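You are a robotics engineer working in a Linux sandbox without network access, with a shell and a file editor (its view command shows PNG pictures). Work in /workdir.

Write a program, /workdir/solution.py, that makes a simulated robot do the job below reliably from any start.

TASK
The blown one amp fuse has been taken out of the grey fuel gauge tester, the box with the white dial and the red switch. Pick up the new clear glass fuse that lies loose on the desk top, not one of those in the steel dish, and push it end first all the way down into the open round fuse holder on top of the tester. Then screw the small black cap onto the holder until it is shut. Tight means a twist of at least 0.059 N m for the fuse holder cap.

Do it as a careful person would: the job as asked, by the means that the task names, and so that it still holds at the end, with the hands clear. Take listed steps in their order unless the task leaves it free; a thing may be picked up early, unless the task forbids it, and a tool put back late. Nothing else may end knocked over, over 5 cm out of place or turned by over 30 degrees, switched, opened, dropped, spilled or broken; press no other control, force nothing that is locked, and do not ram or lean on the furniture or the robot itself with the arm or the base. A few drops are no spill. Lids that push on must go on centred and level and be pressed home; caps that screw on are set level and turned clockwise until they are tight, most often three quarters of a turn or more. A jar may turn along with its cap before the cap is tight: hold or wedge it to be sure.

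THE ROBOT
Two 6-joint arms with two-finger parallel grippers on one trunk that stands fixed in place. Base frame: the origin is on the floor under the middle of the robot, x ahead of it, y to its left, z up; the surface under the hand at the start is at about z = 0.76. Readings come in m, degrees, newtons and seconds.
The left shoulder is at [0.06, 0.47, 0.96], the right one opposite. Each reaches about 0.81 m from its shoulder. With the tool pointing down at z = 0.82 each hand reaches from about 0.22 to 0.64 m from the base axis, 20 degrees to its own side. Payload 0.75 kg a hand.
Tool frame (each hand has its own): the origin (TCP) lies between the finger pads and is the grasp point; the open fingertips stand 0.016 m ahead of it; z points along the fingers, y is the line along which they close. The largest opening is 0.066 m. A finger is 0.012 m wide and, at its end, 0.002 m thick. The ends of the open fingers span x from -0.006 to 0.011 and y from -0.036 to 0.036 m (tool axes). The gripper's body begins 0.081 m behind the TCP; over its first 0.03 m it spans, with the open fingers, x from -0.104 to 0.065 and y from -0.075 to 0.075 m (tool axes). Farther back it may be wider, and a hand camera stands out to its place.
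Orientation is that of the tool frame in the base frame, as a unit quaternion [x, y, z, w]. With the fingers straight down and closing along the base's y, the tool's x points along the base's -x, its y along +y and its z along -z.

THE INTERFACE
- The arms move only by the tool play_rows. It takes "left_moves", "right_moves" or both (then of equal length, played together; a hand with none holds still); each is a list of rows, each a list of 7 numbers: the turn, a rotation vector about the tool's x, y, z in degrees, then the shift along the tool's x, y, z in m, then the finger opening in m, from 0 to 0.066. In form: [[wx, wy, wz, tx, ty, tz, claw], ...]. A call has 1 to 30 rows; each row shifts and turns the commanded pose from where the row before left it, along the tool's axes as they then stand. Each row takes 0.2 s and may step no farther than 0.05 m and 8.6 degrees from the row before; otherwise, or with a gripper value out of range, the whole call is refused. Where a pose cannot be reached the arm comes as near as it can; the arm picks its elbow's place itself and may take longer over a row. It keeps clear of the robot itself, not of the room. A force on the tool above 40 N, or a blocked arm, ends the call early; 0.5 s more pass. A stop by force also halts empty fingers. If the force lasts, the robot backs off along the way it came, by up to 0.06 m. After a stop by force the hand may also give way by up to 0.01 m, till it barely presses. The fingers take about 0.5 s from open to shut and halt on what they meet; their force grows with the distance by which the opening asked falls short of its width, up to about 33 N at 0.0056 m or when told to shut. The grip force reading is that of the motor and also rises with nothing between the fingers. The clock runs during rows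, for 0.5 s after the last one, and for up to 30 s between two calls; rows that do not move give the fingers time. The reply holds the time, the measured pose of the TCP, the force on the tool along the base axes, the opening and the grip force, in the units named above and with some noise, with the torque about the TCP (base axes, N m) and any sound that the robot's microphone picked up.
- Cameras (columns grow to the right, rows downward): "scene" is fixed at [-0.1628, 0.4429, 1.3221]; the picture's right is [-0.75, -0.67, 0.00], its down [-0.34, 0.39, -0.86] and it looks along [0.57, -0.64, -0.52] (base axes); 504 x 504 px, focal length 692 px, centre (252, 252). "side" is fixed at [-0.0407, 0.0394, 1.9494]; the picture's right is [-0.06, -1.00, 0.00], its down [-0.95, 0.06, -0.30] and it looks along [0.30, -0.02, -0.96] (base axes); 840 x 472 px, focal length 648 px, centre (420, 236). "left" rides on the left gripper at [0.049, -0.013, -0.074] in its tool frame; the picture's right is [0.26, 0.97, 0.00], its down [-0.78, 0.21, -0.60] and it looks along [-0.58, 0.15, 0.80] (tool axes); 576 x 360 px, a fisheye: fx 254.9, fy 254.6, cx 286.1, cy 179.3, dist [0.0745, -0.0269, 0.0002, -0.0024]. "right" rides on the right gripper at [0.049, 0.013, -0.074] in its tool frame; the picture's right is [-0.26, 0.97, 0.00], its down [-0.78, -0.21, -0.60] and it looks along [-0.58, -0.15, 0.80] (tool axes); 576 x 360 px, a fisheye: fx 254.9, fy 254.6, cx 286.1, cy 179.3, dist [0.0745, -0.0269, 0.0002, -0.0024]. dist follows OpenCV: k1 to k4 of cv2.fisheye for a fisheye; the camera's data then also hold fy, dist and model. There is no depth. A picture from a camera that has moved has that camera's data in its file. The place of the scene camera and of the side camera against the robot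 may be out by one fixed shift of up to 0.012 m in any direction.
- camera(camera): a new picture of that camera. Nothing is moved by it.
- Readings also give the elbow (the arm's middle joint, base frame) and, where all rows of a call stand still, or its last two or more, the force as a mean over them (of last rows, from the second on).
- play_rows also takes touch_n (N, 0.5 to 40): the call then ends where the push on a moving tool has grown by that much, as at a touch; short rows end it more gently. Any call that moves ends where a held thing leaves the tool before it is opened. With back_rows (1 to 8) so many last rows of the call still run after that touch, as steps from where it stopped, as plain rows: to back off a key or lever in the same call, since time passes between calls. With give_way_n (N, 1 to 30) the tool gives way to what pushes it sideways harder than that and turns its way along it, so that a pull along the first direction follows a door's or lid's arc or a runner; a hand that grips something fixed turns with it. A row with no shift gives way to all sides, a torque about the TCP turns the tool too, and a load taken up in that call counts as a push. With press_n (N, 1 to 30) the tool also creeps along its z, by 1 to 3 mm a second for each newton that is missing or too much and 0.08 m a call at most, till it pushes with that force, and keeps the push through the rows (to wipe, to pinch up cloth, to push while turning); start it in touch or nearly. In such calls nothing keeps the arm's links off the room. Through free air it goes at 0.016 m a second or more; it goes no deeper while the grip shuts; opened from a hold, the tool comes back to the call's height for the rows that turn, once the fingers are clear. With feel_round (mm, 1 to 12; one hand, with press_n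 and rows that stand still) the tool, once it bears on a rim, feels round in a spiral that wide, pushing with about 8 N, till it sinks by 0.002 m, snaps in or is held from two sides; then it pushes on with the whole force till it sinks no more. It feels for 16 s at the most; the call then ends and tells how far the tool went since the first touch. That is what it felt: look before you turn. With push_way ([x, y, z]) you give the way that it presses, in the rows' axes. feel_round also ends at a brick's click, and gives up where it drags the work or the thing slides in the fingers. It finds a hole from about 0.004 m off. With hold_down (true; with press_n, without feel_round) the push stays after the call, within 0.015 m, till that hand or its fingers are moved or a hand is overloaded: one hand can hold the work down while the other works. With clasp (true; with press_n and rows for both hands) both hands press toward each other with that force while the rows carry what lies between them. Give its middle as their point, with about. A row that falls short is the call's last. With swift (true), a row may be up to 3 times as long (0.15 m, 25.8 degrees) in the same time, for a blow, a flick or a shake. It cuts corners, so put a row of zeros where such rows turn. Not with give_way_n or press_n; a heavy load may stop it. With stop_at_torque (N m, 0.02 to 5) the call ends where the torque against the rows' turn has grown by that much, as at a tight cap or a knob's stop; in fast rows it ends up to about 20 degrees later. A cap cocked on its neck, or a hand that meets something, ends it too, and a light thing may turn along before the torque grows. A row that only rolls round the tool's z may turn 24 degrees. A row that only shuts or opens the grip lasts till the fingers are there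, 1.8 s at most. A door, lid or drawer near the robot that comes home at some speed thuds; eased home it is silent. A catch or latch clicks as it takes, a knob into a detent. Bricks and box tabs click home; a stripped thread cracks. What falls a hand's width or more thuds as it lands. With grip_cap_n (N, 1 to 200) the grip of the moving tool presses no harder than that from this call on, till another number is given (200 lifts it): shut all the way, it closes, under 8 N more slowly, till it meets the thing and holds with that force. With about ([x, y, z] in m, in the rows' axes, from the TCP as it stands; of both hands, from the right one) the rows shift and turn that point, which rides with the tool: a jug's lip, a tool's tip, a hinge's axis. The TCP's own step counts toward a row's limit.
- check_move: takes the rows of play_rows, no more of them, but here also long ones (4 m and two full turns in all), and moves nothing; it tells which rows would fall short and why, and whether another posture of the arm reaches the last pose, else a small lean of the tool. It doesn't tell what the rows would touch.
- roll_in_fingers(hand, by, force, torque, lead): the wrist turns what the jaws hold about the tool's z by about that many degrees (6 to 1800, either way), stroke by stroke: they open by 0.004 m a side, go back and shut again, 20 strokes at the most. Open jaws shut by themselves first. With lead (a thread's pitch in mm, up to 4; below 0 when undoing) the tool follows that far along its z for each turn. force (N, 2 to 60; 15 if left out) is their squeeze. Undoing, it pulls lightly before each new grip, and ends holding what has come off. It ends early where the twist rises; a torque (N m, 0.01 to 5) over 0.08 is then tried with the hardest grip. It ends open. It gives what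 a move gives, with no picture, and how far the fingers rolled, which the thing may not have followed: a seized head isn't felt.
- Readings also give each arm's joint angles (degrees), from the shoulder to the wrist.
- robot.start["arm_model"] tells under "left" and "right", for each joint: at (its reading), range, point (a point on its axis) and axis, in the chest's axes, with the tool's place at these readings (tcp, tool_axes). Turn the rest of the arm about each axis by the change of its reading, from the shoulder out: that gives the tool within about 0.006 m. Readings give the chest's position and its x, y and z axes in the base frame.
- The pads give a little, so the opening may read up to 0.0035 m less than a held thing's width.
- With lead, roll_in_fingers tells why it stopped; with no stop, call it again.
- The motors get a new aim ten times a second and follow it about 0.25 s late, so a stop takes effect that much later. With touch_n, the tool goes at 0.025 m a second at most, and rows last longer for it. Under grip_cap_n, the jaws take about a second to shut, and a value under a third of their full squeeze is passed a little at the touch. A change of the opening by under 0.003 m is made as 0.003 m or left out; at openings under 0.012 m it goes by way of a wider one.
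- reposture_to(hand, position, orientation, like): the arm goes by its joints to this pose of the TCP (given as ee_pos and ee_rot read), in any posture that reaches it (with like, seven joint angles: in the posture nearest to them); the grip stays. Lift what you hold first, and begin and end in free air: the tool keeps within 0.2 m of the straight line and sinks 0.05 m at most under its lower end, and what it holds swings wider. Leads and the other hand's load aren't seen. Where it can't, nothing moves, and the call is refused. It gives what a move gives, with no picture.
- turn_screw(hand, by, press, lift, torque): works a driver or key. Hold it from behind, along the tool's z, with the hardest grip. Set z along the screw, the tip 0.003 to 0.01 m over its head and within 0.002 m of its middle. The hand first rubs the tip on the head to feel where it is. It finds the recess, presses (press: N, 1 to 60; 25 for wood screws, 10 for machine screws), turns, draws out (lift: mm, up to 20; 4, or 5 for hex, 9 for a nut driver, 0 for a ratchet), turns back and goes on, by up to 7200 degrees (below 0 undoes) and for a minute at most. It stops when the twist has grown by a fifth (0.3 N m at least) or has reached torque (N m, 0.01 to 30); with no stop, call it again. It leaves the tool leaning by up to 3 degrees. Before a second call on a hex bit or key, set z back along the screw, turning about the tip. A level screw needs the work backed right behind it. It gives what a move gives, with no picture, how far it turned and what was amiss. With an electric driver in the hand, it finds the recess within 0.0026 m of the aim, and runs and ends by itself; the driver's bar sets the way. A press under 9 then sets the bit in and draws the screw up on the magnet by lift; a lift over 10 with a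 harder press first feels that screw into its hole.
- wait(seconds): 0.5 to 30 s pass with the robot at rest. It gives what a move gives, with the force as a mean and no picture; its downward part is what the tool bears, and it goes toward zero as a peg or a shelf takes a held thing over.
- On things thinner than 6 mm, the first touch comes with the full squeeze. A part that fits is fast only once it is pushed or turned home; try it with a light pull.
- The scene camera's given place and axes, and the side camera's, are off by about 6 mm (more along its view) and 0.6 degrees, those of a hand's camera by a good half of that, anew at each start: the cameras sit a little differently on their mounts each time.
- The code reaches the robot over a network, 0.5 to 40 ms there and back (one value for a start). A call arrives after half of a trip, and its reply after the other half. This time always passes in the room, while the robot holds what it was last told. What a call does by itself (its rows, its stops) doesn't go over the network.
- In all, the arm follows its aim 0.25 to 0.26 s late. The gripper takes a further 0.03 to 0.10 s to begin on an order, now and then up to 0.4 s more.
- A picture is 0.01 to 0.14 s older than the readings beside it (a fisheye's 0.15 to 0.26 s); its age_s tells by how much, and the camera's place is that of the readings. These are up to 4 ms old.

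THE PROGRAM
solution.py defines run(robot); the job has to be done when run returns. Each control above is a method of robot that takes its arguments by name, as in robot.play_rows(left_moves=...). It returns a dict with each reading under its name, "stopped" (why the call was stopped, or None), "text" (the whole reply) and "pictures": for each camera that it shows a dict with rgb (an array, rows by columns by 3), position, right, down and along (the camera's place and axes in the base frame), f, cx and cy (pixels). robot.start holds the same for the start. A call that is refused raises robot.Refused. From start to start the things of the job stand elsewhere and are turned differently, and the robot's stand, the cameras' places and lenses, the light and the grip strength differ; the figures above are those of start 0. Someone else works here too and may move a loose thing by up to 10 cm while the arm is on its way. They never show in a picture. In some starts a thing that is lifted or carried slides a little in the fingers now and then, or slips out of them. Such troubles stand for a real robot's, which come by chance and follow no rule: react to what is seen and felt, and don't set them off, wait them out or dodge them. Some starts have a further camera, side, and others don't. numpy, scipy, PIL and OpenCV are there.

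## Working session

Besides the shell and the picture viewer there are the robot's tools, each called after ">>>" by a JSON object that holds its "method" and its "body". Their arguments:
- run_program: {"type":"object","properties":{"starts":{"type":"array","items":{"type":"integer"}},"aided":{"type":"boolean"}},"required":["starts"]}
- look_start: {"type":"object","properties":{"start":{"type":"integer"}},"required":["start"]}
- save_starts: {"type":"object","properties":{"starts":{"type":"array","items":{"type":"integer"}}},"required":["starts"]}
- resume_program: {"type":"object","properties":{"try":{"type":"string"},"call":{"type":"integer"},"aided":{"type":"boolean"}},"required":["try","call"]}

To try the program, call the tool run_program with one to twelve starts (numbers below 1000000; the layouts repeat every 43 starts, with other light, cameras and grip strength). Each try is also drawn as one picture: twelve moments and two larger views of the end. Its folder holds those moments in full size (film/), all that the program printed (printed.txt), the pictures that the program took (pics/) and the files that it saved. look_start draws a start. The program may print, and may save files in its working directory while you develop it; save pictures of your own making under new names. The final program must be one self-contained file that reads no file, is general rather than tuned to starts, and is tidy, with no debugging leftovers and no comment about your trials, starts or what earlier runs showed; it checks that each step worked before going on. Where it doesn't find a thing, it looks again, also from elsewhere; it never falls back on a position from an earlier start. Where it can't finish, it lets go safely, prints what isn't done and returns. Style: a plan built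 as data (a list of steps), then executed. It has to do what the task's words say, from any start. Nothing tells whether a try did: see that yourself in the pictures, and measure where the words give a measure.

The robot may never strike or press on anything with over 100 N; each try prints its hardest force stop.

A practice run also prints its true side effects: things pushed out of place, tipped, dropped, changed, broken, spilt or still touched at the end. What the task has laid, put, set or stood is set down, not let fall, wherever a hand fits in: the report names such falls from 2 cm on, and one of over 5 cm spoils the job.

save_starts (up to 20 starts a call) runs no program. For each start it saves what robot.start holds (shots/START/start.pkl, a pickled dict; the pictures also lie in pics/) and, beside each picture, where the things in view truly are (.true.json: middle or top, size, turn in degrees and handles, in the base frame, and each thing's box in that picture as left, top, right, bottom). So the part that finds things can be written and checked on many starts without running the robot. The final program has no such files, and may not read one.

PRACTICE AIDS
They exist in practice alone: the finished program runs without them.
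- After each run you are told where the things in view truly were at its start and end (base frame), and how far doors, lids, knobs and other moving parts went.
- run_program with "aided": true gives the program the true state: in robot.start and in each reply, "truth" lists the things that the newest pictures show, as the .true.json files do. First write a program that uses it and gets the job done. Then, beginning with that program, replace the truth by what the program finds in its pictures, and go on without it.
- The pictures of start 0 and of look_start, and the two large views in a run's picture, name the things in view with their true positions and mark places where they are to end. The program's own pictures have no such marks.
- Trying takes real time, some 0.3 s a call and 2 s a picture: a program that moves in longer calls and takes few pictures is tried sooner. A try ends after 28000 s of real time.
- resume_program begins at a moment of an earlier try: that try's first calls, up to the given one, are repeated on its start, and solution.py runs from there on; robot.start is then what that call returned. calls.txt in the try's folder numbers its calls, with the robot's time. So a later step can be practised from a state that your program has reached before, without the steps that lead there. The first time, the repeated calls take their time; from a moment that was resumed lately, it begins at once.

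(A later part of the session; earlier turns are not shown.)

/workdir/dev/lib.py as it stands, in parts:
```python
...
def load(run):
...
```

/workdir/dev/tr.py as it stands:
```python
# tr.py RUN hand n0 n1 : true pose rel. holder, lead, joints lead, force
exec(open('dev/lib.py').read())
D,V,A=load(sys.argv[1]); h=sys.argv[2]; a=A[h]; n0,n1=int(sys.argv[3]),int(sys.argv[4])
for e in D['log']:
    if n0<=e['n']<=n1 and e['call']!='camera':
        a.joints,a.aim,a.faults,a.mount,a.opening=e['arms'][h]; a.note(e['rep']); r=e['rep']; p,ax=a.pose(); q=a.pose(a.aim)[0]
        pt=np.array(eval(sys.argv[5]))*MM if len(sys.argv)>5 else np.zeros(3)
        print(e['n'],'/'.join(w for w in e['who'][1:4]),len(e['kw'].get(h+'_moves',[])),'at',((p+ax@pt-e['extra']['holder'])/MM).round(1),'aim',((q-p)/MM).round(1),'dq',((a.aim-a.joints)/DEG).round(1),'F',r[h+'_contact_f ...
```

```bash
cd /workdir && python3 dev/tr.py 029_start50 left 438 466 | cut -c1-170; python3 - <<'EOF'
import pickle
D=pickle.load(open('/workdir/runs/029_start50/log.pkl','rb'))
for e in D['log']:
    if e['n']>0 and e['call']=='play_rows' and ('short' in e['rep']['text'] or 'reach' in e['rep']['text']): print(e['n'],e['rep']['text'][:300].replace('\n',' | '))
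e=[e for e in D['log'] if e['n']==465][0]; print(e['rep']['text'][:900])
EOF
```

```text
438 _play2/follow/sweep 22 at [-77.8 -37.3  78.1] aim [-0.8 -2.8 -2.6] dq [-0.2  0.6 -0.6  0.  -0.1  0.2] F [-13.1, 27.8, -0.8] o 0.0 
439 views_of/<genexpr>/sight_tester 0 at [-77.3 -38.4  77.9] aim [-1.3 -1.8 -2.5] dq [-0.2  0.4 -0.3 -0.1 -0.   0.2] F [-12.6, 26.8, -0.5] o 0.0 
441 _play2/follow/sweep 16 at [199.3 215.   70.6] aim [0.2 3.1 4.8] dq [ 0.1 -0.9  1.   0.6 -0.4  0.2] F [15.3, -8.4, 2.7] o 0.0 
442 views_of/confirm/fetch 0 at [199.4 215.4  70.1] aim [0.1 2.7 5.3] dq [ 0.  -0.9  0.9  0.7 -0.3  0.1] F [14.0, -7.9, 4.8] o 0.0 
444 _play2/follow/sweep 5 at [162.8 169.5  81.2] aim [-2.5  2.3 -5.1] dq [-0.2  0.   1.4  1.1 -0.2 -0.9] F [-1.4, 2.0, 3.7] o 0.0 
445 views_of/confirm/fetch 0 at [162.6 169.7  80.9] aim [-2.3  2.1 -4.8] dq [-0.2 -0.1  1.4  0.9 -0.3 -0.8] F [2.8, -1.6, 4.2] o 0.0 
447 _play2/follow/sweep 5 at [145.  216.4  61.3] aim [ 0.2  1.5 14.8] dq [ 0.2 -2.1  1.2  1.1 -0.8 -0.2] F [16.9, -11.9, -6.0] o 0.0 
448 views_of/confirm/fetch 0 at [144.1 216.8  60.9] aim [ 1.1  1.1 15.3] dq [ 0.2 -1.9  0.7  0.7 -0.4 -0.3] F [14.6, -10.2, -5.5] o 0.0 
450 _play2/follow/sweep 30 at [200.9 299.   78.8] aim [32.8 17.7 -2.7] dq [ 10.3  12.5 -14.3 -29.8  10.4 -53.1] F [-24.9, 2.7, -1.9] o 0.0 
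451 _play2/follow/sweep 11 at [232.6 314.5  75.7] aim [1.2 2.1 0.4] dq [ 0.1  0.1 -0.4  0.4  0.  -0.1] F [-32.0, -2.7, 0.2] o 0.0 
452 views_of/confirm/fetch 0 at [232.9 314.5  75.5] aim [0.8 2.1 0.6] dq [ 0.1 -0.  -0.3  0.5  0.  -0. ] F [-31.0, -2.4, 1.0] o 0.0 
454 _play2/follow/sweep 27 at [-278.5  515.1   77.6] aim [-25.1  -8.6  -2.2] dq [ 2.3 -4.5  4.2  3.   0.1  3.1] F [9.0, 8.8, -2.1] o 0.0 
455 views_of/search/fetch 0 at [-278.8  515.    77.6] aim [-24.7  -8.5  -2.2] dq [ 2.3 -4.4  4.1  2.9  0.1  3.1] F [8.4, 8.5, -2.3] o 0.0 
457 _play2/follow/sweep 10 at [-152.3  533.5  266. ] aim [-19.7 -16.3   4.1] dq [-1.8 -5.3  3.4  0.6  0.9  0.9] F [0.5, 1.7, -9.4] o 0.0 
458 _play2/follow/sweep 0 at [-151.7  533.   267.1] aim [-20.2 -15.9   3. ] dq [-1.7 -5.2  3.5  0.6  0.9  0.9] F [0.3, 1.8, -9.4] o 0.0 
461 _play2/follow/sweep 30 at [242.  120.1 135.2] aim [ -72.6 -164.3  -59. ] dq [-14.6   7.1   0.6   4.5 -13.9  19.4] F [-28.7, 15.7, -3.4] o 0.0 
462 _play2/follow/sweep 6 at [215.6 -12.2  81.5] aim [-46.2 -32.   -5.4] dq [-4.5 -7.6 16.1  3.6 -8.4 -6.1] F [-17.3, 14.2, 2.0] o 0.0 
463 views_of/confirm/fetch 0 at [216.  -12.7  81.8] aim [-46.7 -31.4  -5.7] dq [-4.5 -7.5 15.9  3.5 -7.9 -6.1] F [-4.5, 4.8, 3.6] o 0.0 
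465 _play2/follow/sweep 1 at [216.  -12.9  81.6] aim [-46.6 -31.3  -5.5] dq [-4.5 -7.5 15.9  3.5 -7.9 -6.1] F [-4.4, 4.1, 3.6] o 0.0 
466 views_of/confirm/fetch 0 at [216.  -13.   81.3] aim [-46.6 -31.2  -5.2] dq [-4.5 -7.6 15.9  3.5 -7.9 -6.1] F [-5.3, 4.2, 4.0] o 0.0 
454 t: 687.8 | left_ee_pos: [0.1484, 0.563, 0.8885] | left_ee_rot: [-0.513, 0.834, -0.095, -0.181] | left_contact_force: [9.0, 8.8, -2.1] | left_wrist_torque: [-0.3, 0.17, 0.07] | left_opening: 0.0 | left_grip_force: 26.4 | left_joint angles: [-51.4, -15.4, 0.0, 145.6, 3.4, 73.2, 10.2] | left_elbow: [0.046, 0.4519, 1.2
703 t: 1154.9 | left_ee_pos: [0.085, 0.4097, 0.9672] | left_ee_rot: [0.365, 0.923, 0.031, -0.116] | left_contact_force: [7.8, -8.2, 3.8] | left_wrist_torque: [-0.28, -0.2, 0.01] | left_opening: 0.015 | left_grip_force: 0.0 | left_joint angles: [54.6, -49.2, 0.0, 146.8, 4.3, 95.6, 11.4] | left_elbow: [-0.049, 0.6239, 1.
704 t: 1155.6 | left_ee_pos: [0.084, 0.4101, 0.9669] | left_ee_rot: [0.365, 0.923, 0.031, -0.116] | left_contact_force: [8.0, -7.5, 4.1] | left_wrist_torque: [-0.31, -0.15, 0.01] | left_opening: 0.015 | left_grip_force: 0.0 | left_joint angles: [54.7, -49.4, 0.0, 147.0, 4.3, 95.6, 11.4] | left_elbow: [-0.0491, 0.6241, 
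711 t: 1164.5 | left_ee_pos: [0.4797, 0.2036, 1.1892] | left_ee_rot: [-0.186, 0.953, -0.236, -0.031] | left_contact_force: [-8.6, 2.1, -5.4] | left_wrist_torque: [-0.1, -0.27, 0.18] | left_opening: 0.015 | left_grip_force: 0.0 | left_joint angles: [22.9, 35.1, 0.0, 14.2, 27.1, 114.9, 59.9] | left_elbow: [0.2638, 0.3839
723 t: 1171.9 | left_ee_pos: [0.4824, 0.2027, 1.1833] | left_ee_rot: [-0.194, 0.952, -0.233, -0.039] | left_contact_force: [-4.6, 1.1, -1.5] | left_wrist_torque: [0.25, 0.13, -0.03] | left_opening: 0.015 | left_grip_force: 0.1 | left_joint angles: [22.7, 36.4, 0.0, 13.2, 27.5, 115.4, 61.0] | left_elbow: [0.2682, 0.3828
732 t: 1183.3 | left_ee_pos: [0.4236, 0.5722, 1.338] | left_ee_rot: [0.621, 0.711, 0.125, 0.303] | left_contact_force: [-4.3, -4.3, -6.5] | left_wrist_torque: [0.05, -0.23, 0.2] | left_opening: 0.015 | left_grip_force: 0.1 | left_joint angles: [-29.9, 15.4, 0.0, 14.0, 31.9, 118.9, -88.5] | left_elbow: [0.179, 0.538, 1.
755 t: 1210.8 | left_ee_pos: [0.2151, 0.4046, 0.9811] | left_ee_rot: [0.791, 0.411, 0.423, 0.164] | left_contact_force: [3.4, -12.7, 3.7] | left_wrist_torque: [-0.19, -0.03, -0.33] | left_opening: 0.015 | left_grip_force: 0.0 | left_joint angles: [93.6, -52.8, 0.0, 160.3, -52.9, 87.5, -21.6] | left_elbow: [0.0729, 0.67
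764 t: 1228.6 | left_ee_pos: [0.4598, 0.5254, 1.3294] | left_ee_rot: [0.291, 0.894, -0.039, 0.338] | left_contact_force: [7.5, 1.4, 10.1] | left_wrist_torque: [-0.03, 0.33, -0.16] | left_opening: 0.015 | left_grip_force: 0.1 | left_joint angles: [-21.0, 15.2, 0.0, 18.7, 29.8, 112.9, -37.0] | left_elbow: [0.187, 0.5189,
768 t: 1232.8 | left_ee_pos: [0.4573, 0.5251, 1.3334] | left_ee_rot: [0.293, 0.892, -0.035, 0.342] | left_contact_force: [-10.4, -2.8, -12.3] | left_wrist_torque: [0.01, -0.32, 0.15] | left_opening: 0.015 | left_grip_force: 0.0 | left_joint angles: [-21.1, 15.6, 0.0, 16.9, 29.8, 113.5, -36.9] | left_elbow: [0.189, 0.52
780 t: 1240.3 | left_ee_pos: [0.458, 0.528, 1.3344] | left_ee_rot: [0.297, 0.889, -0.034, 0.347] | left_contact_force: [-5.4, -3.4, -5.1] | left_wrist_torque: [0.03, -0.31, 0.18] | left_opening: 0.015 | left_grip_force: 0.1 | left_joint angles: [-21.7, 17.3, 0.0, 13.7, 30.9, 114.6, -36.9] | left_elbow: [0.196, 0.5239, 
786 t: 1249.2 | left_ee_pos: [0.2092, 0.2305, 1.4213] | left_ee_rot: [-0.427, 0.795, -0.394, 0.174] | left_contact_force: [0.7, 5.7, -12.3] | left_wrist_torque: [-0.28, -0.2, -0.15] | left_opening: 0.015 | left_grip_force: 0.0 | left_joint angles: [79.4, 0.4, 0.0, 16.1, -34.9, 116.1, 106.4] | left_elbow: [0.071, 0.409,
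790 t: 1252.0 | left_ee_pos: [0.2104, 0.2315, 1.4229] | left_ee_rot: [-0.428, 0.794, -0.396, 0.173] | left_contact_force: [-3.5, 3.8, -5.8] | left_wrist_torque: [-0.26, -0.23, 0.06] | left_opening: 0.015 | left_grip_force: 0.0 | left_joint angles: [78.9, 1.4, 0.0, 13.7, -34.7, 116.8, 105.7] | left_elbow: [0.073, 0.4039
802 t: 1262.3 | left_ee_pos: [0.2695, 0.5552, 1.3993] | left_ee_rot: [-0.507, 0.723, -0.448, 0.139] | left_contact_force: [2.2, 1.4, 11.4] | left_wrist_torque: [-0.1, -0.3, 0.09] | left_opening: 0.015 | left_grip_force: 0.1 | left_joint angles: [-67.1, -5.1, 0.0, 39.7, 79.9, 125.6, 65.5] | left_elbow: [0.073, 0.5, 1.26
805 t: 1265.6 | left_ee_pos: [0.2405, 0.3781, 1.4195] | left_ee_rot: [-0.304, 0.873, -0.306, 0.228] | left_contact_force: [0.9, 2.0, -9.9] | left_wrist_torque: [-0.18, -0.25, -0.09] | left_opening: 0.015 | left_grip_force: 0.1 | left_joint angles: [11.2, -8.5, 0.0, 18.3, 19.9, 126.1, 67.8] | left_elbow: [0.074, 0.467, 
808 t: 1268.1 | left_ee_pos: [0.1967, 0.401, 1.4092] | left_ee_rot: [-0.331, 0.852, -0.327, 0.241] | left_contact_force: [4.0, 0.3, 23.7] | left_wrist_torque: [-0.1, -0.27, 0.2] | left_opening: 0.015 | left_grip_force: 0.1 | left_joint angles: [-42.3, -25.3, 0.0, 42.7, 61.5, 125.5, 54.1] | left_elbow: [0.005, 0.4202, 1
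813 t: 1278.1 | left_ee_pos: [0.2952, 0.7334, 1.0278] | left_ee_rot: [0.661, 0.631, 0.385, 0.132] | left_contact_force: [0.6, 0.8, 7.5] | left_wrist_torque: [-0.21, 0.15, -0.3] | left_opening: 0.015 | left_grip_force: 0.0 | left_joint angles: [-63.5, -22.3, 0.0, 131.5, 46.4, 39.8, 175.4] | left_elbow: [0.0339, 0.418, 1
828 t: 1294.5 | left_ee_pos: [0.3668, 0.6757, 1.1091] | left_ee_rot: [0.794, 0.46, 0.302, 0.26] | left_contact_force: [-5.0, -2.6, -8.1] | left_wrist_torque: [-0.17, 0.15, -0.27] | left_opening: 0.015 | left_grip_force: 0.2 | left_joint angles: [-54.9, -14.1, 0.0, 108.0, 45.2, 69.6, 175.1] | left_elbow: [0.0511, 0.457,
831 t: 1298.5 | left_ee_pos: [0.1549, 0.6019, 1.1912] | left_ee_rot: [0.905, -0.182, 0.374, 0.087] | left_contact_force: [2.1, 1.8, -8.8] | left_wrist_torque: [0.25, -0.14, 0.17] | left_opening: 0.015 | left_grip_force: 0.0 | left_joint angles: [-100.1, -29.3, 0.0, 103.6, 45.7, 125.4, 77.9] | left_elbow: [0.0771, 0.375
835 t: 1303.9 | left_ee_pos: [0.1543, 0.6002, 1.1932] | left_ee_rot: [0.907, -0.181, 0.371, 0.083] | left_contact_force: [-0.3, 10.0, 5.2] | left_wrist_torque: [0.19, 0.05, 0.17] | left_opening: 0.015 | left_grip_force: 0.0 | left_joint angles: [-100.4, -29.8, 0.0, 103.3, 45.6, 125.5, 78.2] | left_elbow: [0.078, 0.374,
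854 t: 1335.8 | left_ee_pos: [0.1539, 0.5975, 1.1936] | left_ee_rot: [0.908, -0.179, 0.37, 0.082] | left_contact_force: [0.7, 7.8, 5.1] | left_wrist_torque: [0.15, -0.06, 0.03] | left_opening: 0.015 | left_grip_force: 0.1 | left_joint angles: [-100.6, -30.3, 0.0, 103.4, 45.6, 125.8, 78.5] | left_elbow: [0.078, 0.3721, 
859 t: 1345.8 | left_ee_pos: [0.2828, 0.9293, 0.9768] | left_ee_rot: [-0.322, 0.891, -0.308, 0.085] | left_contact_force: [-6.0, -22.1, -2.0] | left_wrist_torque: [0.31, 0.01, 0.19] | left_opening: 0.015 | left_grip_force: 0.2 | left_joint angles: [-74.7, 58.4, 0.0, 18.3, 34.3, 123.9, -20.7] | left_elbow: [0.1358, 0.74
893 t: 1379.2 | left_ee_pos: [0.0498, 0.619, 0.8452] | left_ee_rot: [-0.16, 0.948, -0.236, 0.142] | left_contact_force: [-4.1, 14.1, -6.6] | left_wrist_torque: [-0.28, -0.22, 0.08] | left_opening: 0.015 | left_grip_force: 0.0 | left_joint angles: [-109.0, 1.5, 0.0, 142.8, 12.3, 66.2, -97.9] | left_elbow: [0.038, 0.5342
913 t: 1410.1 | left_ee_pos: [0.2668, 0.9637, 1.0341] | left_ee_rot: [0.799, -0.345, 0.49, 0.047] | left_contact_force: [-0.6, -14.6, 0.7] | left_wrist_torque: [0.21, 0.03, 0.33] | left_opening: 0.015 | left_grip_force: 0.1 | left_joint angles: [-84.4, 59.8, 0.0, 15.3, 62.6, 117.3, 73.8] | left_elbow: [0.0881, 0.758, 1
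925 t: 1417.7 | left_ee_pos: [0.2675, 0.9635, 1.0347] | left_ee_rot: [0.798, -0.346, 0.492, 0.046] | left_contact_force: [-1.2, -8.1, 2.0] | left_wrist_torque: [0.02, 0.11, 0.17] | left_opening: 0.015 | left_grip_force: 0.0 | left_joint angles: [-84.3, 60.1, 0.0, 14.7, 62.9, 117.4, 73.9] | left_elbow: [0.0891, 0.7581, 
928 t: 1423.9 | left_ee_pos: [0.0687, 0.8842, 0.8802] | left_ee_rot: [0.559, 0.79, 0.12, 0.223] | left_contact_force: [-4.0, 18.2, -4.2] | left_wrist_torque: [-0.17, -0.26, -0.1] | left_opening: 0.015 | left_grip_force: 0.0 | left_joint angles: [-101.7, 24.3, 0.0, 96.6, 29.2, 71.6, 175.1] | left_elbow: [0.024, 0.644, 1
934 t: 1432.8 | left_ee_pos: [-0.0419, 0.5238, 1.1056] | left_ee_rot: [0.846, 0.46, 0.156, 0.219] | left_contact_force: [8.3, -3.7, -10.8] | left_wrist_torque: [0.24, 0.32, 0.05] | left_opening: 0.015 | left_grip_force: 0.1 | left_joint angles: [-153.1, -26.5, 0.0, 112.4, 0.7, 125.3, 84.2] | left_elbow: [0.1319, 0.4331
938 t: 1437.0 | left_ee_pos: [-0.1051, 0.4267, 1.0922] | left_ee_rot: [0.948, 0.116, 0.22, 0.198] | left_contact_force: [11.4, 0.9, -7.2] | left_wrist_torque: [0.08, -0.34, 0.13] | left_opening: 0.015 | left_grip_force: 0.0 | left_joint angles: [-175.2, -19.0, 0.0, 110.2, -18.8, 118.2, 14.1] | left_elbow: [0.1011, 0.46
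941 t: 1440.0 | left_ee_pos: [-0.1745, 0.4974, 1.1359] | left_ee_rot: [0.871, 0.416, 0.099, 0.242] | left_contact_force: [13.6, -6.3, -11.6] | left_wrist_torque: [0.02, 0.38, -0.13] | left_opening: 0.015 | left_grip_force: 0.0 | left_joint angles: [-162.9, -6.2, 0.0, 87.8, -15.2, 125.4, 62.3] | left_elbow: [0.0341, 0.4
945 t: 1444.3 | left_ee_pos: [-0.2179, 0.4032, 1.132] | left_ee_rot: [0.947, 0.125, 0.125, 0.269] | left_contact_force: [13.0, 0.5, -6.9] | left_wrist_torque: [0.1, -0.3, 0.18] | left_opening: 0.015 | left_grip_force: 0.2 | left_joint angles: [-175.2, -3.3, 0.0, 86.9, -30.0, 115.8, 11.3] | left_elbow: [0.0178, 0.4738, 
957 t: 1453.0 | left_ee_pos: [-0.36, 0.4681, 1.1817] | left_ee_rot: [0.955, 0.157, -0.01, 0.251] | left_contact_force: [26.1, -7.0, -20.3] | left_wrist_torque: [0.08, 0.28, -0.2] | left_opening: 0.015 | left_grip_force: 0.0 | left_joint angles: [-167.7, 25.5, 0.0, 34.2, -34.2, 125.5, 12.0] | left_elbow: [-0.1191, 0.509
960 t: 1455.0 | left_ee_pos: [-0.3598, 0.4738, 1.1876] | left_ee_rot: [0.939, 0.238, -0.043, 0.245] | left_contact_force: [8.9, -2.9, -6.2] | left_wrist_torque: [0.07, -0.34, 0.15] | left_opening: 0.015 | left_grip_force: 0.0 | left_joint angles: [-166.8, 25.7, 0.0, 32.5, -34.6, 125.7, 21.9] | left_elbow: [-0.119, 0.51
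964 t: 1457.3 | left_ee_pos: [-0.3626, 0.4748, 1.187] | left_ee_rot: [0.939, 0.238, -0.047, 0.244] | left_contact_force: [26.2, -7.5, -18.5] | left_wrist_torque: [0.07, 0.05, -0.12] | left_opening: 0.015 | left_grip_force: 0.0 | left_joint angles: [-166.8, 26.2, 0.0, 31.8, -34.5, 125.6, 22.0] | left_elbow: [-0.1213, 0.
976 t: 1464.7 | left_ee_pos: [-0.3641, 0.4723, 1.1892] | left_ee_rot: [0.94, 0.23, -0.049, 0.246] | left_contact_force: [22.8, -4.7, -16.9] | left_wrist_torque: [0.08, 0.11, -0.14] | left_opening: 0.015 | left_grip_force: 0.1 | left_joint angles: [-167.0, 26.4, 0.0, 31.0, -35.0, 125.5, 20.4] | left_elbow: [-0.1219, 0.5
979 t: 1466.6 | left_ee_pos: [-0.3661, 0.4712, 1.1916] | left_ee_rot: [0.939, 0.235, -0.055, 0.247] | left_contact_force: [22.2, -6.0, -17.2] | left_wrist_torque: [0.11, -0.01, -0.13] | left_opening: 0.015 | left_grip_force: 0.1 | left_joint angles: [-167.0, 27.1, 0.0, 29.3, -35.7, 125.7, 20.4] | left_elbow: [-0.125, 0
982 t: 1468.4 | left_ee_pos: [-0.3675, 0.4745, 1.1918] | left_ee_rot: [0.94, 0.23, -0.059, 0.247] | left_contact_force: [4.1, -1.0, -0.2] | left_wrist_torque: [0.05, -0.19, 0.14] | left_opening: 0.015 | left_grip_force: 0.1 | left_joint angles: [-166.5, 27.3, 0.0, 28.9, -35.9, 125.5, 20.1] | left_elbow: [-0.1249, 0.514
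1005 t: 1506.3 | left_ee_pos: [-0.2912, 0.4013, 1.2278] | left_ee_rot: [0.842, 0.475, -0.119, 0.228] | left_contact_force: [-21.6, 2.7, 18.2] | left_wrist_torque: [-0.05, -0.09, 0.09] | left_opening: 0.015 | left_grip_force: 0.1 | left_joint angles: [-175.1, 7.2, 0.0, 52.6, -34.4, 119.2, 46.3] | left_elbow: [-0.0361, 0.
1026 t: 1549.2 | left_ee_pos: [-0.2848, 0.4005, 1.2296] | left_ee_rot: [0.835, 0.488, -0.122, 0.225] | left_contact_force: [-21.1, 3.0, 18.0] | left_wrist_torque: [-0.01, -0.34, 0.2] | left_opening: 0.015 | left_grip_force: 0.1 | left_joint angles: [-175.2, 5.9, 0.0, 53.9, -34.1, 119.2, 48.0] | left_elbow: [-0.0298, 0.4
1031 t: 1554.3 | left_ee_pos: [-0.2838, 0.3995, 1.2317] | left_ee_rot: [0.837, 0.483, -0.123, 0.225] | left_contact_force: [10.4, -0.2, -15.8] | left_wrist_torque: [0.04, 0.3, -0.19] | left_opening: 0.015 | left_grip_force: 0.1 | left_joint angles: [-175.3, 5.7, 0.0, 53.6, -34.3, 119.3, 47.0] | left_elbow: [-0.0291, 0.4
1040 t: 1562.6 | left_ee_pos: [-0.2883, 0.612, 1.2077] | left_ee_rot: [0.581, 0.742, -0.308, 0.134] | left_contact_force: [14.6, -14.7, -16.4] | left_wrist_torque: [0.16, 0.13, -0.24] | left_opening: 0.015 | left_grip_force: 0.1 | left_joint angles: [-140.2, 16.7, 0.0, 47.1, -44.7, 125.8, 119.7] | left_elbow: [-0.0501, 
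< truncated lines 60-81 >
...4, 0.0, 71.5, -57.1, 125.6, 168.5] | left_elbow: [0.0239, 
1175 t: 1688.1 | left_ee_pos: [-0.2077, 0.5892, 1.2387] | left_ee_rot: [0.263, 0.857, -0.443, -0.032] | left_contact_force: [6.5, -7.7, -12.7] | left_wrist_torque: [0.14, 0.0, -0.24] | left_opening: 0.015 | left_grip_force: 0.2 | left_joint angles: [-128.2, -0.5, 0.0, 71.2, -57.3, 125.6, 169.1] | left_elbow: [0.025, 0.5
1179 t: 1691.3 | left_ee_pos: [-0.2041, 0.5866, 1.2391] | left_ee_rot: [0.285, 0.852, -0.439, -0.022] | left_contact_force: [-10.9, 12.7, 11.7] | left_wrist_torque: [-0.04, 0.15, -0.01] | left_opening: 0.015 | left_grip_force: 0.1 | left_joint angles: [-128.1, -1.4, 0.0, 71.9, -56.9, 125.6, 166.4] | left_elbow: [0.0278,
1188 t: 1697.9 | left_ee_pos: [-0.2555, 0.6005, 1.1968] | left_ee_rot: [0.251, 0.856, -0.45, -0.047] | left_contact_force: [8.3, -8.3, -5.4] | left_wrist_torque: [-0.15, -0.19, 0.27] | left_opening: 0.015 | left_grip_force: 0.1 | left_joint angles: [-132.3, 4.7, 0.0, 73.6, -55.0, 117.2, 175.1] | left_elbow: [0.004, 0.53
1203 t: 1708.0 | left_ee_pos: [-0.3097, 0.6117, 1.171] | left_ee_rot: [0.237, 0.853, -0.463, -0.047] | left_contact_force: [-17.3, 14.3, 8.0] | left_wrist_torque: [0.19, 0.06, -0.35] | left_opening: 0.015 | left_grip_force: 0.1 | left_joint angles: [-136.4, 14.2, 0.0, 66.5, -56.2, 113.4, 175.2] | left_elbow: [-0.0349, 0
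1209 t: 1713.5 | left_ee_pos: [-0.2848, 0.6604, 1.1223] | left_ee_rot: [0.551, 0.758, -0.291, 0.194] | left_contact_force: [17.6, -17.3, -12.6] | left_wrist_torque: [0.24, 0.16, -0.26] | left_opening: 0.015 | left_grip_force: 0.2 | left_joint angles: [-136.6, 23.4, 0.0, 54.7, -37.2, 125.2, 135.8] | left_elbow: [-0.0661,
1213 t: 1716.2 | left_ee_pos: [-0.285, 0.66, 1.1218] | left_ee_rot: [0.555, 0.754, -0.291, 0.197] | left_contact_force: [-10.8, 8.5, 7.1] | left_wrist_torque: [0.11, -0.03, -0.06] | left_opening: 0.015 | left_grip_force: 0.0 | left_joint angles: [-136.6, 23.5, 0.0, 54.8, -37.3, 125.3, 135.0] | left_elbow: [-0.0668, 0.59
1216 t: 1718.1 | left_ee_pos: [-0.285, 0.6596, 1.1239] | left_ee_rot: [0.549, 0.758, -0.293, 0.196] | left_contact_force: [17.2, -16.9, -12.7] | left_wrist_torque: [0.28, 0.14, -0.25] | left_opening: 0.015 | left_grip_force: 0.0 | left_joint angles: [-136.6, 23.5, 0.0, 54.5, -37.6, 125.5, 135.5] | left_elbow: [-0.0668, 
1220 t: 1721.6 | left_ee_pos: [-0.3262, 0.57, 1.1831] | left_ee_rot: [0.635, 0.713, -0.232, 0.187] | left_contact_force: [7.1, -3.6, -8.3] | left_wrist_torque: [0.07, 0.15, -0.09] | left_opening: 0.015 | left_grip_force: 0.0 | left_joint angles: [-150.7, 21.7, 0.0, 42.5, -38.9, 125.9, 105.3] | left_elbow: [-0.0849, 0.55
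1232 t: 1729.1 | left_ee_pos: [-0.3269, 0.5683, 1.1863] | left_ee_rot: [0.638, 0.712, -0.232, 0.182] | left_contact_force: [17.2, -9.3, -14.7] | left_wrist_torque: [0.08, 0.01, -0.04] | left_opening: 0.015 | left_grip_force: 0.0 | left_joint angles: [-151.0, 21.6, 0.0, 41.8, -38.9, 125.8, 104.5] | left_elbow: [-0.085, 0
1235 t: 1732.5 | left_ee_pos: [-0.2641, 0.5395, 1.2246] | left_ee_rot: [0.248, 0.878, -0.404, 0.074] | left_contact_force: [-18.0, 11.1, 13.2] | left_wrist_torque: [0.12, -0.13, -0.09] | left_opening: 0.015 | left_grip_force: 0.0 | left_joint angles: [-144.9, 7.7, 0.0, 61.2, -53.2, 125.7, 156.6] | left_elbow: [-0.0212, 
1238 t: 1734.4 | left_ee_pos: [-0.2632, 0.5351, 1.2308] | left_ee_rot: [0.248, 0.875, -0.409, 0.071] | left_contact_force: [0.5, 0.5, -9.8] | left_wrist_torque: [0.15, 0.06, -0.22] | left_opening: 0.015 | left_grip_force: 0.1 | left_joint angles: [-145.0, 7.2, 0.0, 61.0, -54.4, 125.7, 155.4] | left_elbow: [-0.019, 0.525
1241 t: 1736.3 | left_ee_pos: [-0.2627, 0.5341, 1.2326] | left_ee_rot: [0.252, 0.874, -0.409, 0.072] | left_contact_force: [-5.3, 4.5, -0.4] | left_wrist_torque: [0.08, -0.14, 0.11] | left_opening: 0.015 | left_grip_force: 0.0 | left_joint angles: [-145.1, 7.1, 0.0, 60.8, -54.7, 125.7, 154.5] | left_elbow: [-0.019, 0.52
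1245 t: 1739.4 | left_ee_pos: [-0.2542, 0.5285, 1.235] | left_ee_rot: [0.274, 0.867, -0.407, 0.084] | left_contact_force: [-15.8, 11.7, 14.1] | left_wrist_torque: [-0.11, -0.07, 0.24] | left_opening: 0.015 | left_grip_force: 0.0 | left_joint angles: [-145.1, 5.1, 0.0, 62.9, -54.6, 125.8, 151.6] | left_elbow: [-0.011, 0.
1257 t: 1746.8 | left_ee_pos: [-0.253, 0.5286, 1.2327] | left_ee_rot: [0.275, 0.867, -0.407, 0.086] | left_contact_force: [-16.9, 11.7, 14.4] | left_wrist_torque: [-0.14, -0.16, 0.19] | left_opening: 0.015 | left_grip_force: 0.0 | left_joint angles: [-145.0, 4.9, 0.0, 63.6, -54.3, 125.7, 152.0] | left_elbow: [-0.0099, 0
1260 t: 1749.5 | left_ee_pos: [-0.3315, 0.4679, 1.2942] | left_ee_rot: [0.194, 0.874, -0.443, 0.031] | left_contact_force: [9.0, -3.3, -4.6] | left_wrist_torque: [-0.05, 0.15, -0.3] | left_opening: 0.015 | left_grip_force: 0.0 | left_joint angles: [-157.1, 28.4, 0.0, 14.5, -70.8, 125.2, 127.4] | left_elbow: [-0.1199, 0.
1263 t: 1751.3 | left_ee_pos: [-0.3312, 0.4693, 1.2944] | left_ee_rot: [0.182, 0.877, -0.444, 0.025] | left_contact_force: [-1.7, -0.7, -0.6] | left_wrist_torque: [-0.07, 0.03, -0.19] | left_opening: 0.015 | left_grip_force: 0.1 | left_joint angles: [-156.9, 29.9, 0.0, 11.5, -71.9, 125.8, 127.3] | left_elbow: [-0.1249, 
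1267 t: 1753.9 | left_ee_pos: [-0.3219, 0.4526, 1.3107] | left_ee_rot: [0.176, 0.872, -0.456, 0.024] | left_contact_force: [-5.0, 2.7, -3.7] | left_wrist_torque: [0.32, -0.19, 0.13] | left_opening: 0.015 | left_grip_force: 0.1 | left_joint angles: [-158.2, 28.0, 0.0, 11.9, -73.9, 124.6, 124.8] | left_elbow: [-0.12, 0.54
1279 t: 1762.2 | left_ee_pos: [-0.2262, 0.4516, 1.3466] | left_ee_rot: [0.145, 0.871, -0.469, -0.002] | left_contact_force: [-16.1, 6.7, 19.6] | left_wrist_torque: [-0.03, 0.08, -0.33] | left_opening: 0.015 | left_grip_force: 0.1 | left_joint angles: [-150.8, 2.9, 0.0, 44.8, -73.8, 125.6, 139.6] | left_elbow: [-0.0049, 
1282 t: 1764.2 | left_ee_pos: [-0.2568, 0.444, 1.346] | left_ee_rot: [0.198, 0.869, -0.453, 0.031] | left_contact_force: [17.4, -5.6, -22.2] | left_wrist_torque: [-0.02, 0.06, -0.09] | left_opening: 0.015 | left_grip_force: 0.1 | left_joint angles: [-155.4, 11.7, 0.0, 30.5, -73.3, 125.7, 126.0] | left_elbow: [-0.0491, 0
1285 t: 1766.1 | left_ee_pos: [-0.2645, 0.4573, 1.3355] | left_ee_rot: [0.189, 0.866, -0.461, 0.034] | left_contact_force: [-16.7, 6.5, 19.5] | left_wrist_torque: [-0.09, 0.01, 0.05] | left_opening: 0.015 | left_grip_force: 0.1 | left_joint angles: [-153.7, 12.2, 0.0, 33.6, -73.4, 125.7, 130.4] | left_elbow: [-0.0489, 0
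1289 t: 1771.8 | left_ee_pos: [-0.2514, 0.5029, 1.2695] | left_ee_rot: [0.032, 0.886, -0.46, -0.045] | left_contact_force: [-17.2, 11.2, 15.0] | left_wrist_torque: [-0.02, -0.19, 0.33] | left_opening: 0.015 | left_grip_force: 0.2 | left_joint angles: [-146.0, 3.5, 0.0, 61.3, -63.7, 124.9, 175.0] | left_elbow: [-0.0038, 
1311 t: 1811.8 | left_ee_pos: [-0.2487, 0.5014, 1.2719] | left_ee_rot: [0.029, 0.887, -0.458, -0.05] | left_contact_force: [-3.3, 1.9, 1.2] | left_wrist_torque: [0.03, 0.05, 0.02] | left_opening: 0.015 | left_grip_force: 0.1 | left_joint angles: [-145.9, 2.9, 0.0, 61.4, -63.7, 124.9, 175.4] | left_elbow: [-0.002, 0.5121
1326 t: 1839.5 | left_ee_pos: [-0.2286, 0.4969, 1.2763] | left_ee_rot: [0.09, 0.887, -0.452, -0.025] | left_contact_force: [-16.1, 9.5, 14.2] | left_wrist_torque: [-0.09, 0.3, -0.2] | left_opening: 0.015 | left_grip_force: 0.1 | left_joint angles: [-144.8, -1.1, 0.0, 64.7, -62.9, 125.6, 168.6] | left_elbow: [0.0159, 0.5
1335 t: 1846.0 | left_ee_pos: [-0.2274, 0.496, 1.2794] | left_ee_rot: [0.086, 0.888, -0.45, -0.03] | left_contact_force: [9.4, -5.8, -13.2] | left_wrist_torque: [0.13, -0.11, -0.13] | left_opening: 0.015 | left_grip_force: 0.1 | left_joint angles: [-144.7, -1.3, 0.0, 64.2, -63.1, 125.7, 168.5] | left_elbow: [0.017, 0.50
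1339 t: 1849.4 | left_ee_pos: [-0.2224, 0.4941, 1.2796] | left_ee_rot: [0.107, 0.887, -0.449, -0.021] | left_contact_force: [-13.0, 10.4, 15.4] | left_wrist_torque: [-0.12, 0.0, 0.17] | left_opening: 0.015 | left_grip_force: 0.0 | left_joint angles: [-144.5, -2.4, 0.0, 65.3, -62.8, 125.7, 166.3] | left_elbow: [0.0219, 0
1348 t: 1855.5 | left_ee_pos: [-0.2225, 0.496, 1.2736] | left_ee_rot: [0.126, 0.892, -0.434, -0.01] | left_contact_force: [-5.5, 5.1, 9.2] | left_wrist_torque: [-0.09, 0.21, -0.15] | left_opening: 0.015 | left_grip_force: 0.1 | left_joint angles: [-145.0, -2.5, 0.0, 65.7, -60.2, 125.7, 165.2] | left_elbow: [0.0219, 0.49
1351 t: 1857.4 | left_ee_pos: [-0.2225, 0.4959, 1.2733] | left_ee_rot: [0.124, 0.892, -0.434, -0.01] | left_contact_force: [-3.4, 3.3, 5.0] | left_wrist_torque: [-0.07, -0.01, -0.05] | left_opening: 0.015 | left_grip_force: 0.1 | left_joint angles: [-145.1, -2.5, 0.0, 65.7, -60.2, 125.7, 165.4] | left_elbow: [0.022, 0.4
1355 t: 1861.3 | left_ee_pos: [-0.123, 0.3481, 1.374] | left_ee_rot: [0.306, 0.868, -0.391, -0.023] | left_contact_force: [6.4, 2.9, -19.2] | left_wrist_torque: [0.17, -0.23, 0.26] | left_opening: 0.015 | left_grip_force: 0.1 | left_joint angles: [-175.2, -18.6, 0.0, 52.4, -50.2, 116.9, 110.3] | left_elbow: [0.099, 0.46
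1370 t: 1872.4 | left_ee_pos: [-0.2051, 0.3623, 1.3487] | left_ee_rot: [0.481, 0.805, -0.332, 0.105] | left_contact_force: [12.8, -0.4, -25.1] | left_wrist_torque: [-0.04, 0.16, -0.19] | left_opening: 0.015 | left_grip_force: 0.1 | left_joint angles: [-175.3, -1.0, 0.0, 38.2, -50.2, 123.0, 87.0] | left_elbow: [0.006, 0.
1376 t: 1879.0 | left_ee_pos: [-0.4095, 0.5439, 1.1925] | left_ee_rot: [0.125, 0.887, -0.443, -0.037] | left_contact_force: [14.7, -8.7, -7.4] | left_wrist_torque: [0.09, 0.11, -0.23] | left_opening: 0.015 | left_grip_force: 0.0 | left_joint angles: [-152.2, 39.9, 0.0, 17.6, -62.5, 119.9, 156.8] | left_elbow: [-0.1509, 
1380 t: 1885.7 | left_ee_pos: [-0.1047, 0.4973, 0.953] | left_ee_rot: [0.768, 0.511, -0.021, 0.386] | left_contact_force: [-5.3, 4.4, 4.9] | left_wrist_torque: [-0.28, -0.19, 0.05] | left_opening: 0.015 | left_grip_force: 0.1 | left_joint angles: [-147.7, -4.9, 0.0, 129.6, -19.1, 97.0, 104.5] | left_elbow: [0.031, 0.488
1395 t: 1898.3 | left_ee_pos: [-0.2763, 0.5706, 1.1601] | left_ee_rot: [0.26, 0.798, -0.521, 0.153] | left_contact_force: [13.9, -14.5, -9.6] | left_wrist_torque: [0.21, 0.02, -0.34] | left_opening: 0.015 | left_grip_force: 0.1 | left_joint angles: [-139.5, 15.0, 0.0, 73.6, -60.9, 125.5, 162.3] | left_elbow: [-0.043, 0.
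1399 t: 1900.7 | left_ee_pos: [-0.2764, 0.5711, 1.1605] | left_ee_rot: [0.285, 0.789, -0.517, 0.169] | left_contact_force: [-4.3, 4.0, -1.1] | left_wrist_torque: [0.08, -0.06, 0.1] | left_opening: 0.015 | left_grip_force: 0.0 | left_joint angles: [-139.4, 15.1, 0.0, 73.5, -61.1, 125.6, 158.6] | left_elbow: [-0.043, 0.55
1411 t: 1908.2 | left_ee_pos: [-0.2759, 0.5707, 1.1605] | left_ee_rot: [0.288, 0.789, -0.515, 0.171] | left_contact_force: [-3.8, 2.5, -2.3] | left_wrist_torque: [0.02, 0.26, -0.27] | left_opening: 0.015 | left_grip_force: 0.2 | left_joint angles: [-139.4, 14.9, 0.0, 73.4, -60.8, 125.6, 158.2] | left_elbow: [-0.042, 0.5
1414 t: 1911.7 | left_ee_pos: [-0.4184, 0.4773, 1.1789] | left_ee_rot: [0.277, 0.783, -0.509, 0.228] | left_contact_force: [11.1, -4.0, -1.7] | left_wrist_torque: [0.04, 0.08, -0.34] | left_opening: 0.015 | left_grip_force: 0.0 | left_joint angles: [-158.8, 47.9, 0.0, 14.8, -79.7, 122.1, 117.2] | left_elbow: [-0.1849, 0
1417 t: 1913.8 | left_ee_pos: [-0.4073, 0.4937, 1.1792] | left_ee_rot: [0.266, 0.782, -0.511, 0.237] | left_contact_force: [-6.7, 1.4, 2.4] | left_wrist_torque: [-0.17, 0.15, -0.29] | left_opening: 0.015 | left_grip_force: 0.1 | left_joint angles: [-156.8, 47.4, 0.0, 16.2, -81.2, 124.7, 118.3] | left_elbow: [-0.1799, 0.
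1420 t: 1915.6 | left_ee_pos: [-0.4059, 0.4943, 1.183] | left_ee_rot: [0.255, 0.787, -0.514, 0.228] | left_contact_force: [-1.7, -0.9, 0.8] | left_wrist_torque: [-0.17, 0.07, -0.14] | left_opening: 0.015 | left_grip_force: 0.1 | left_joint angles: [-156.7, 48.8, 0.0, 12.7, -82.6, 125.1, 117.5] | left_elbow: [-0.1829, 0.
1424 t: 1919.3 | left_ee_pos: [-0.3892, 0.4951, 1.1765] | left_ee_rot: [0.281, 0.779, -0.495, 0.263] | left_contact_force: [-29.8, 11.8, 9.5] | left_wrist_torque: [-0.2, 0.15, -0.24] | left_opening: 0.015 | left_grip_force: 0.0 | left_joint angles: [-156.3, 38.9, 0.0, 32.6, -75.9, 125.6, 124.5] | left_elbow: [-0.1551, 0
1436 t: 1926.7 | left_ee_pos: [-0.3876, 0.4926, 1.1954] | left_ee_rot: [0.258, 0.784, -0.51, 0.244] | left_contact_force: [26.4, -10.9, -11.6] | left_wrist_torque: [0.08, 0.05, -0.23] | left_opening: 0.015 | left_grip_force: 0.1 | left_joint angles: [-156.3, 39.9, 0.0, 27.4, -79.5, 125.7, 122.9] | left_elbow: [-0.158, 0
1439 t: 1928.6 | left_ee_pos: [-0.3898, 0.4933, 1.1952] | left_ee_rot: [0.252, 0.784, -0.513, 0.241] | left_contact_force: [25.2, -11.3, -9.2] | left_wrist_torque: [0.02, 0.06, -0.37] | left_opening: 0.015 | left_grip_force: 0.0 | left_joint angles: [-156.3, 41.3, 0.0, 25.1, -80.5, 125.8, 122.3] | left_elbow: [-0.162, 0
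1470 t: 1981.6 | left_ee_pos: [-0.3751, 0.4988, 1.1839] | left_ee_rot: [0.266, 0.781, -0.507, 0.252] | left_contact_force: [-17.7, 8.8, 3.0] | left_wrist_torque: [0.03, 0.12, -0.34] | left_opening: 0.015 | left_grip_force: 0.2 | left_joint angles: [-155.1, 34.4, 0.0, 39.8, -75.1, 125.5, 129.9] | left_elbow: [-0.1379, 0.
1479 t: 1988.2 | left_ee_pos: [-0.3766, 0.4985, 1.1944] | left_ee_rot: [0.244, 0.787, -0.516, 0.233] | left_contact_force: [26.4, -12.3, -13.7] | left_wrist_torque: [0.06, 0.09, -0.34] | left_opening: 0.015 | left_grip_force: 0.1 | left_joint angles: [-155.1, 35.5, 0.0, 35.7, -77.1, 125.7, 129.9] | left_elbow: [-0.1421,
1483 t: 1991.4 | left_ee_pos: [-0.3776, 0.4995, 1.1882] | left_ee_rot: [0.268, 0.778, -0.508, 0.254] | left_contact_force: [-30.6, 13.5, 10.0] | left_wrist_torque: [-0.18, 0.22, -0.24] | left_opening: 0.015 | left_grip_force: 0.0 | left_joint angles: [-155.1, 35.7, 0.0, 36.8, -76.6, 125.7, 127.3] | left_elbow: [-0.1431,
t: 703.6
left_ee_pos: [0.6527, 0.0414, 0.8902]
left_ee_rot: [0.902, -0.214, 0.369, 0.07]
left_contact_force: [-4.4, 4.1, 3.6]
left_mean force: [-4.57, 4.07, 3.26]
left_wrist_torque: [0.17, 0.34, 0.06]
left_opening: 0.0
left_grip_force: 26.0
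left_joint angles: [38.6, 64.0, 0.0, 26.8, -13.9, 46.7, -162.5]
left_elbow: [0.2911, 0.285, 1.038]
right_ee_pos: [0.2805, -0.4895, 1.075]
right_ee_rot: [0.045, 0.999, 0.009, -0.001]
right_contact_force: [1.7, 1.3, 0.5]
right_mean force: [2.69, 1.18, 0.42]
right_wrist_torque: [-0.12, 0.08, -0.03]
right_opening: 0.015
right_grip_force: 0.0
right_joint angles: [-5.9, -25.8, 0.0, 112.2, 1.0, 93.9, -0.8]
right_elbow: [-0.017, -0.462, 1.2561]
left joints allow a turn about the tool's z of: [10.0, -330.0]
chest position: [-0.0, -0.0, 0.9601]
chest axes: [[1.0, 0.0, 0.0], [0.0, 1.0, 0.0], [0.0, 0.0, 1.0]]
```

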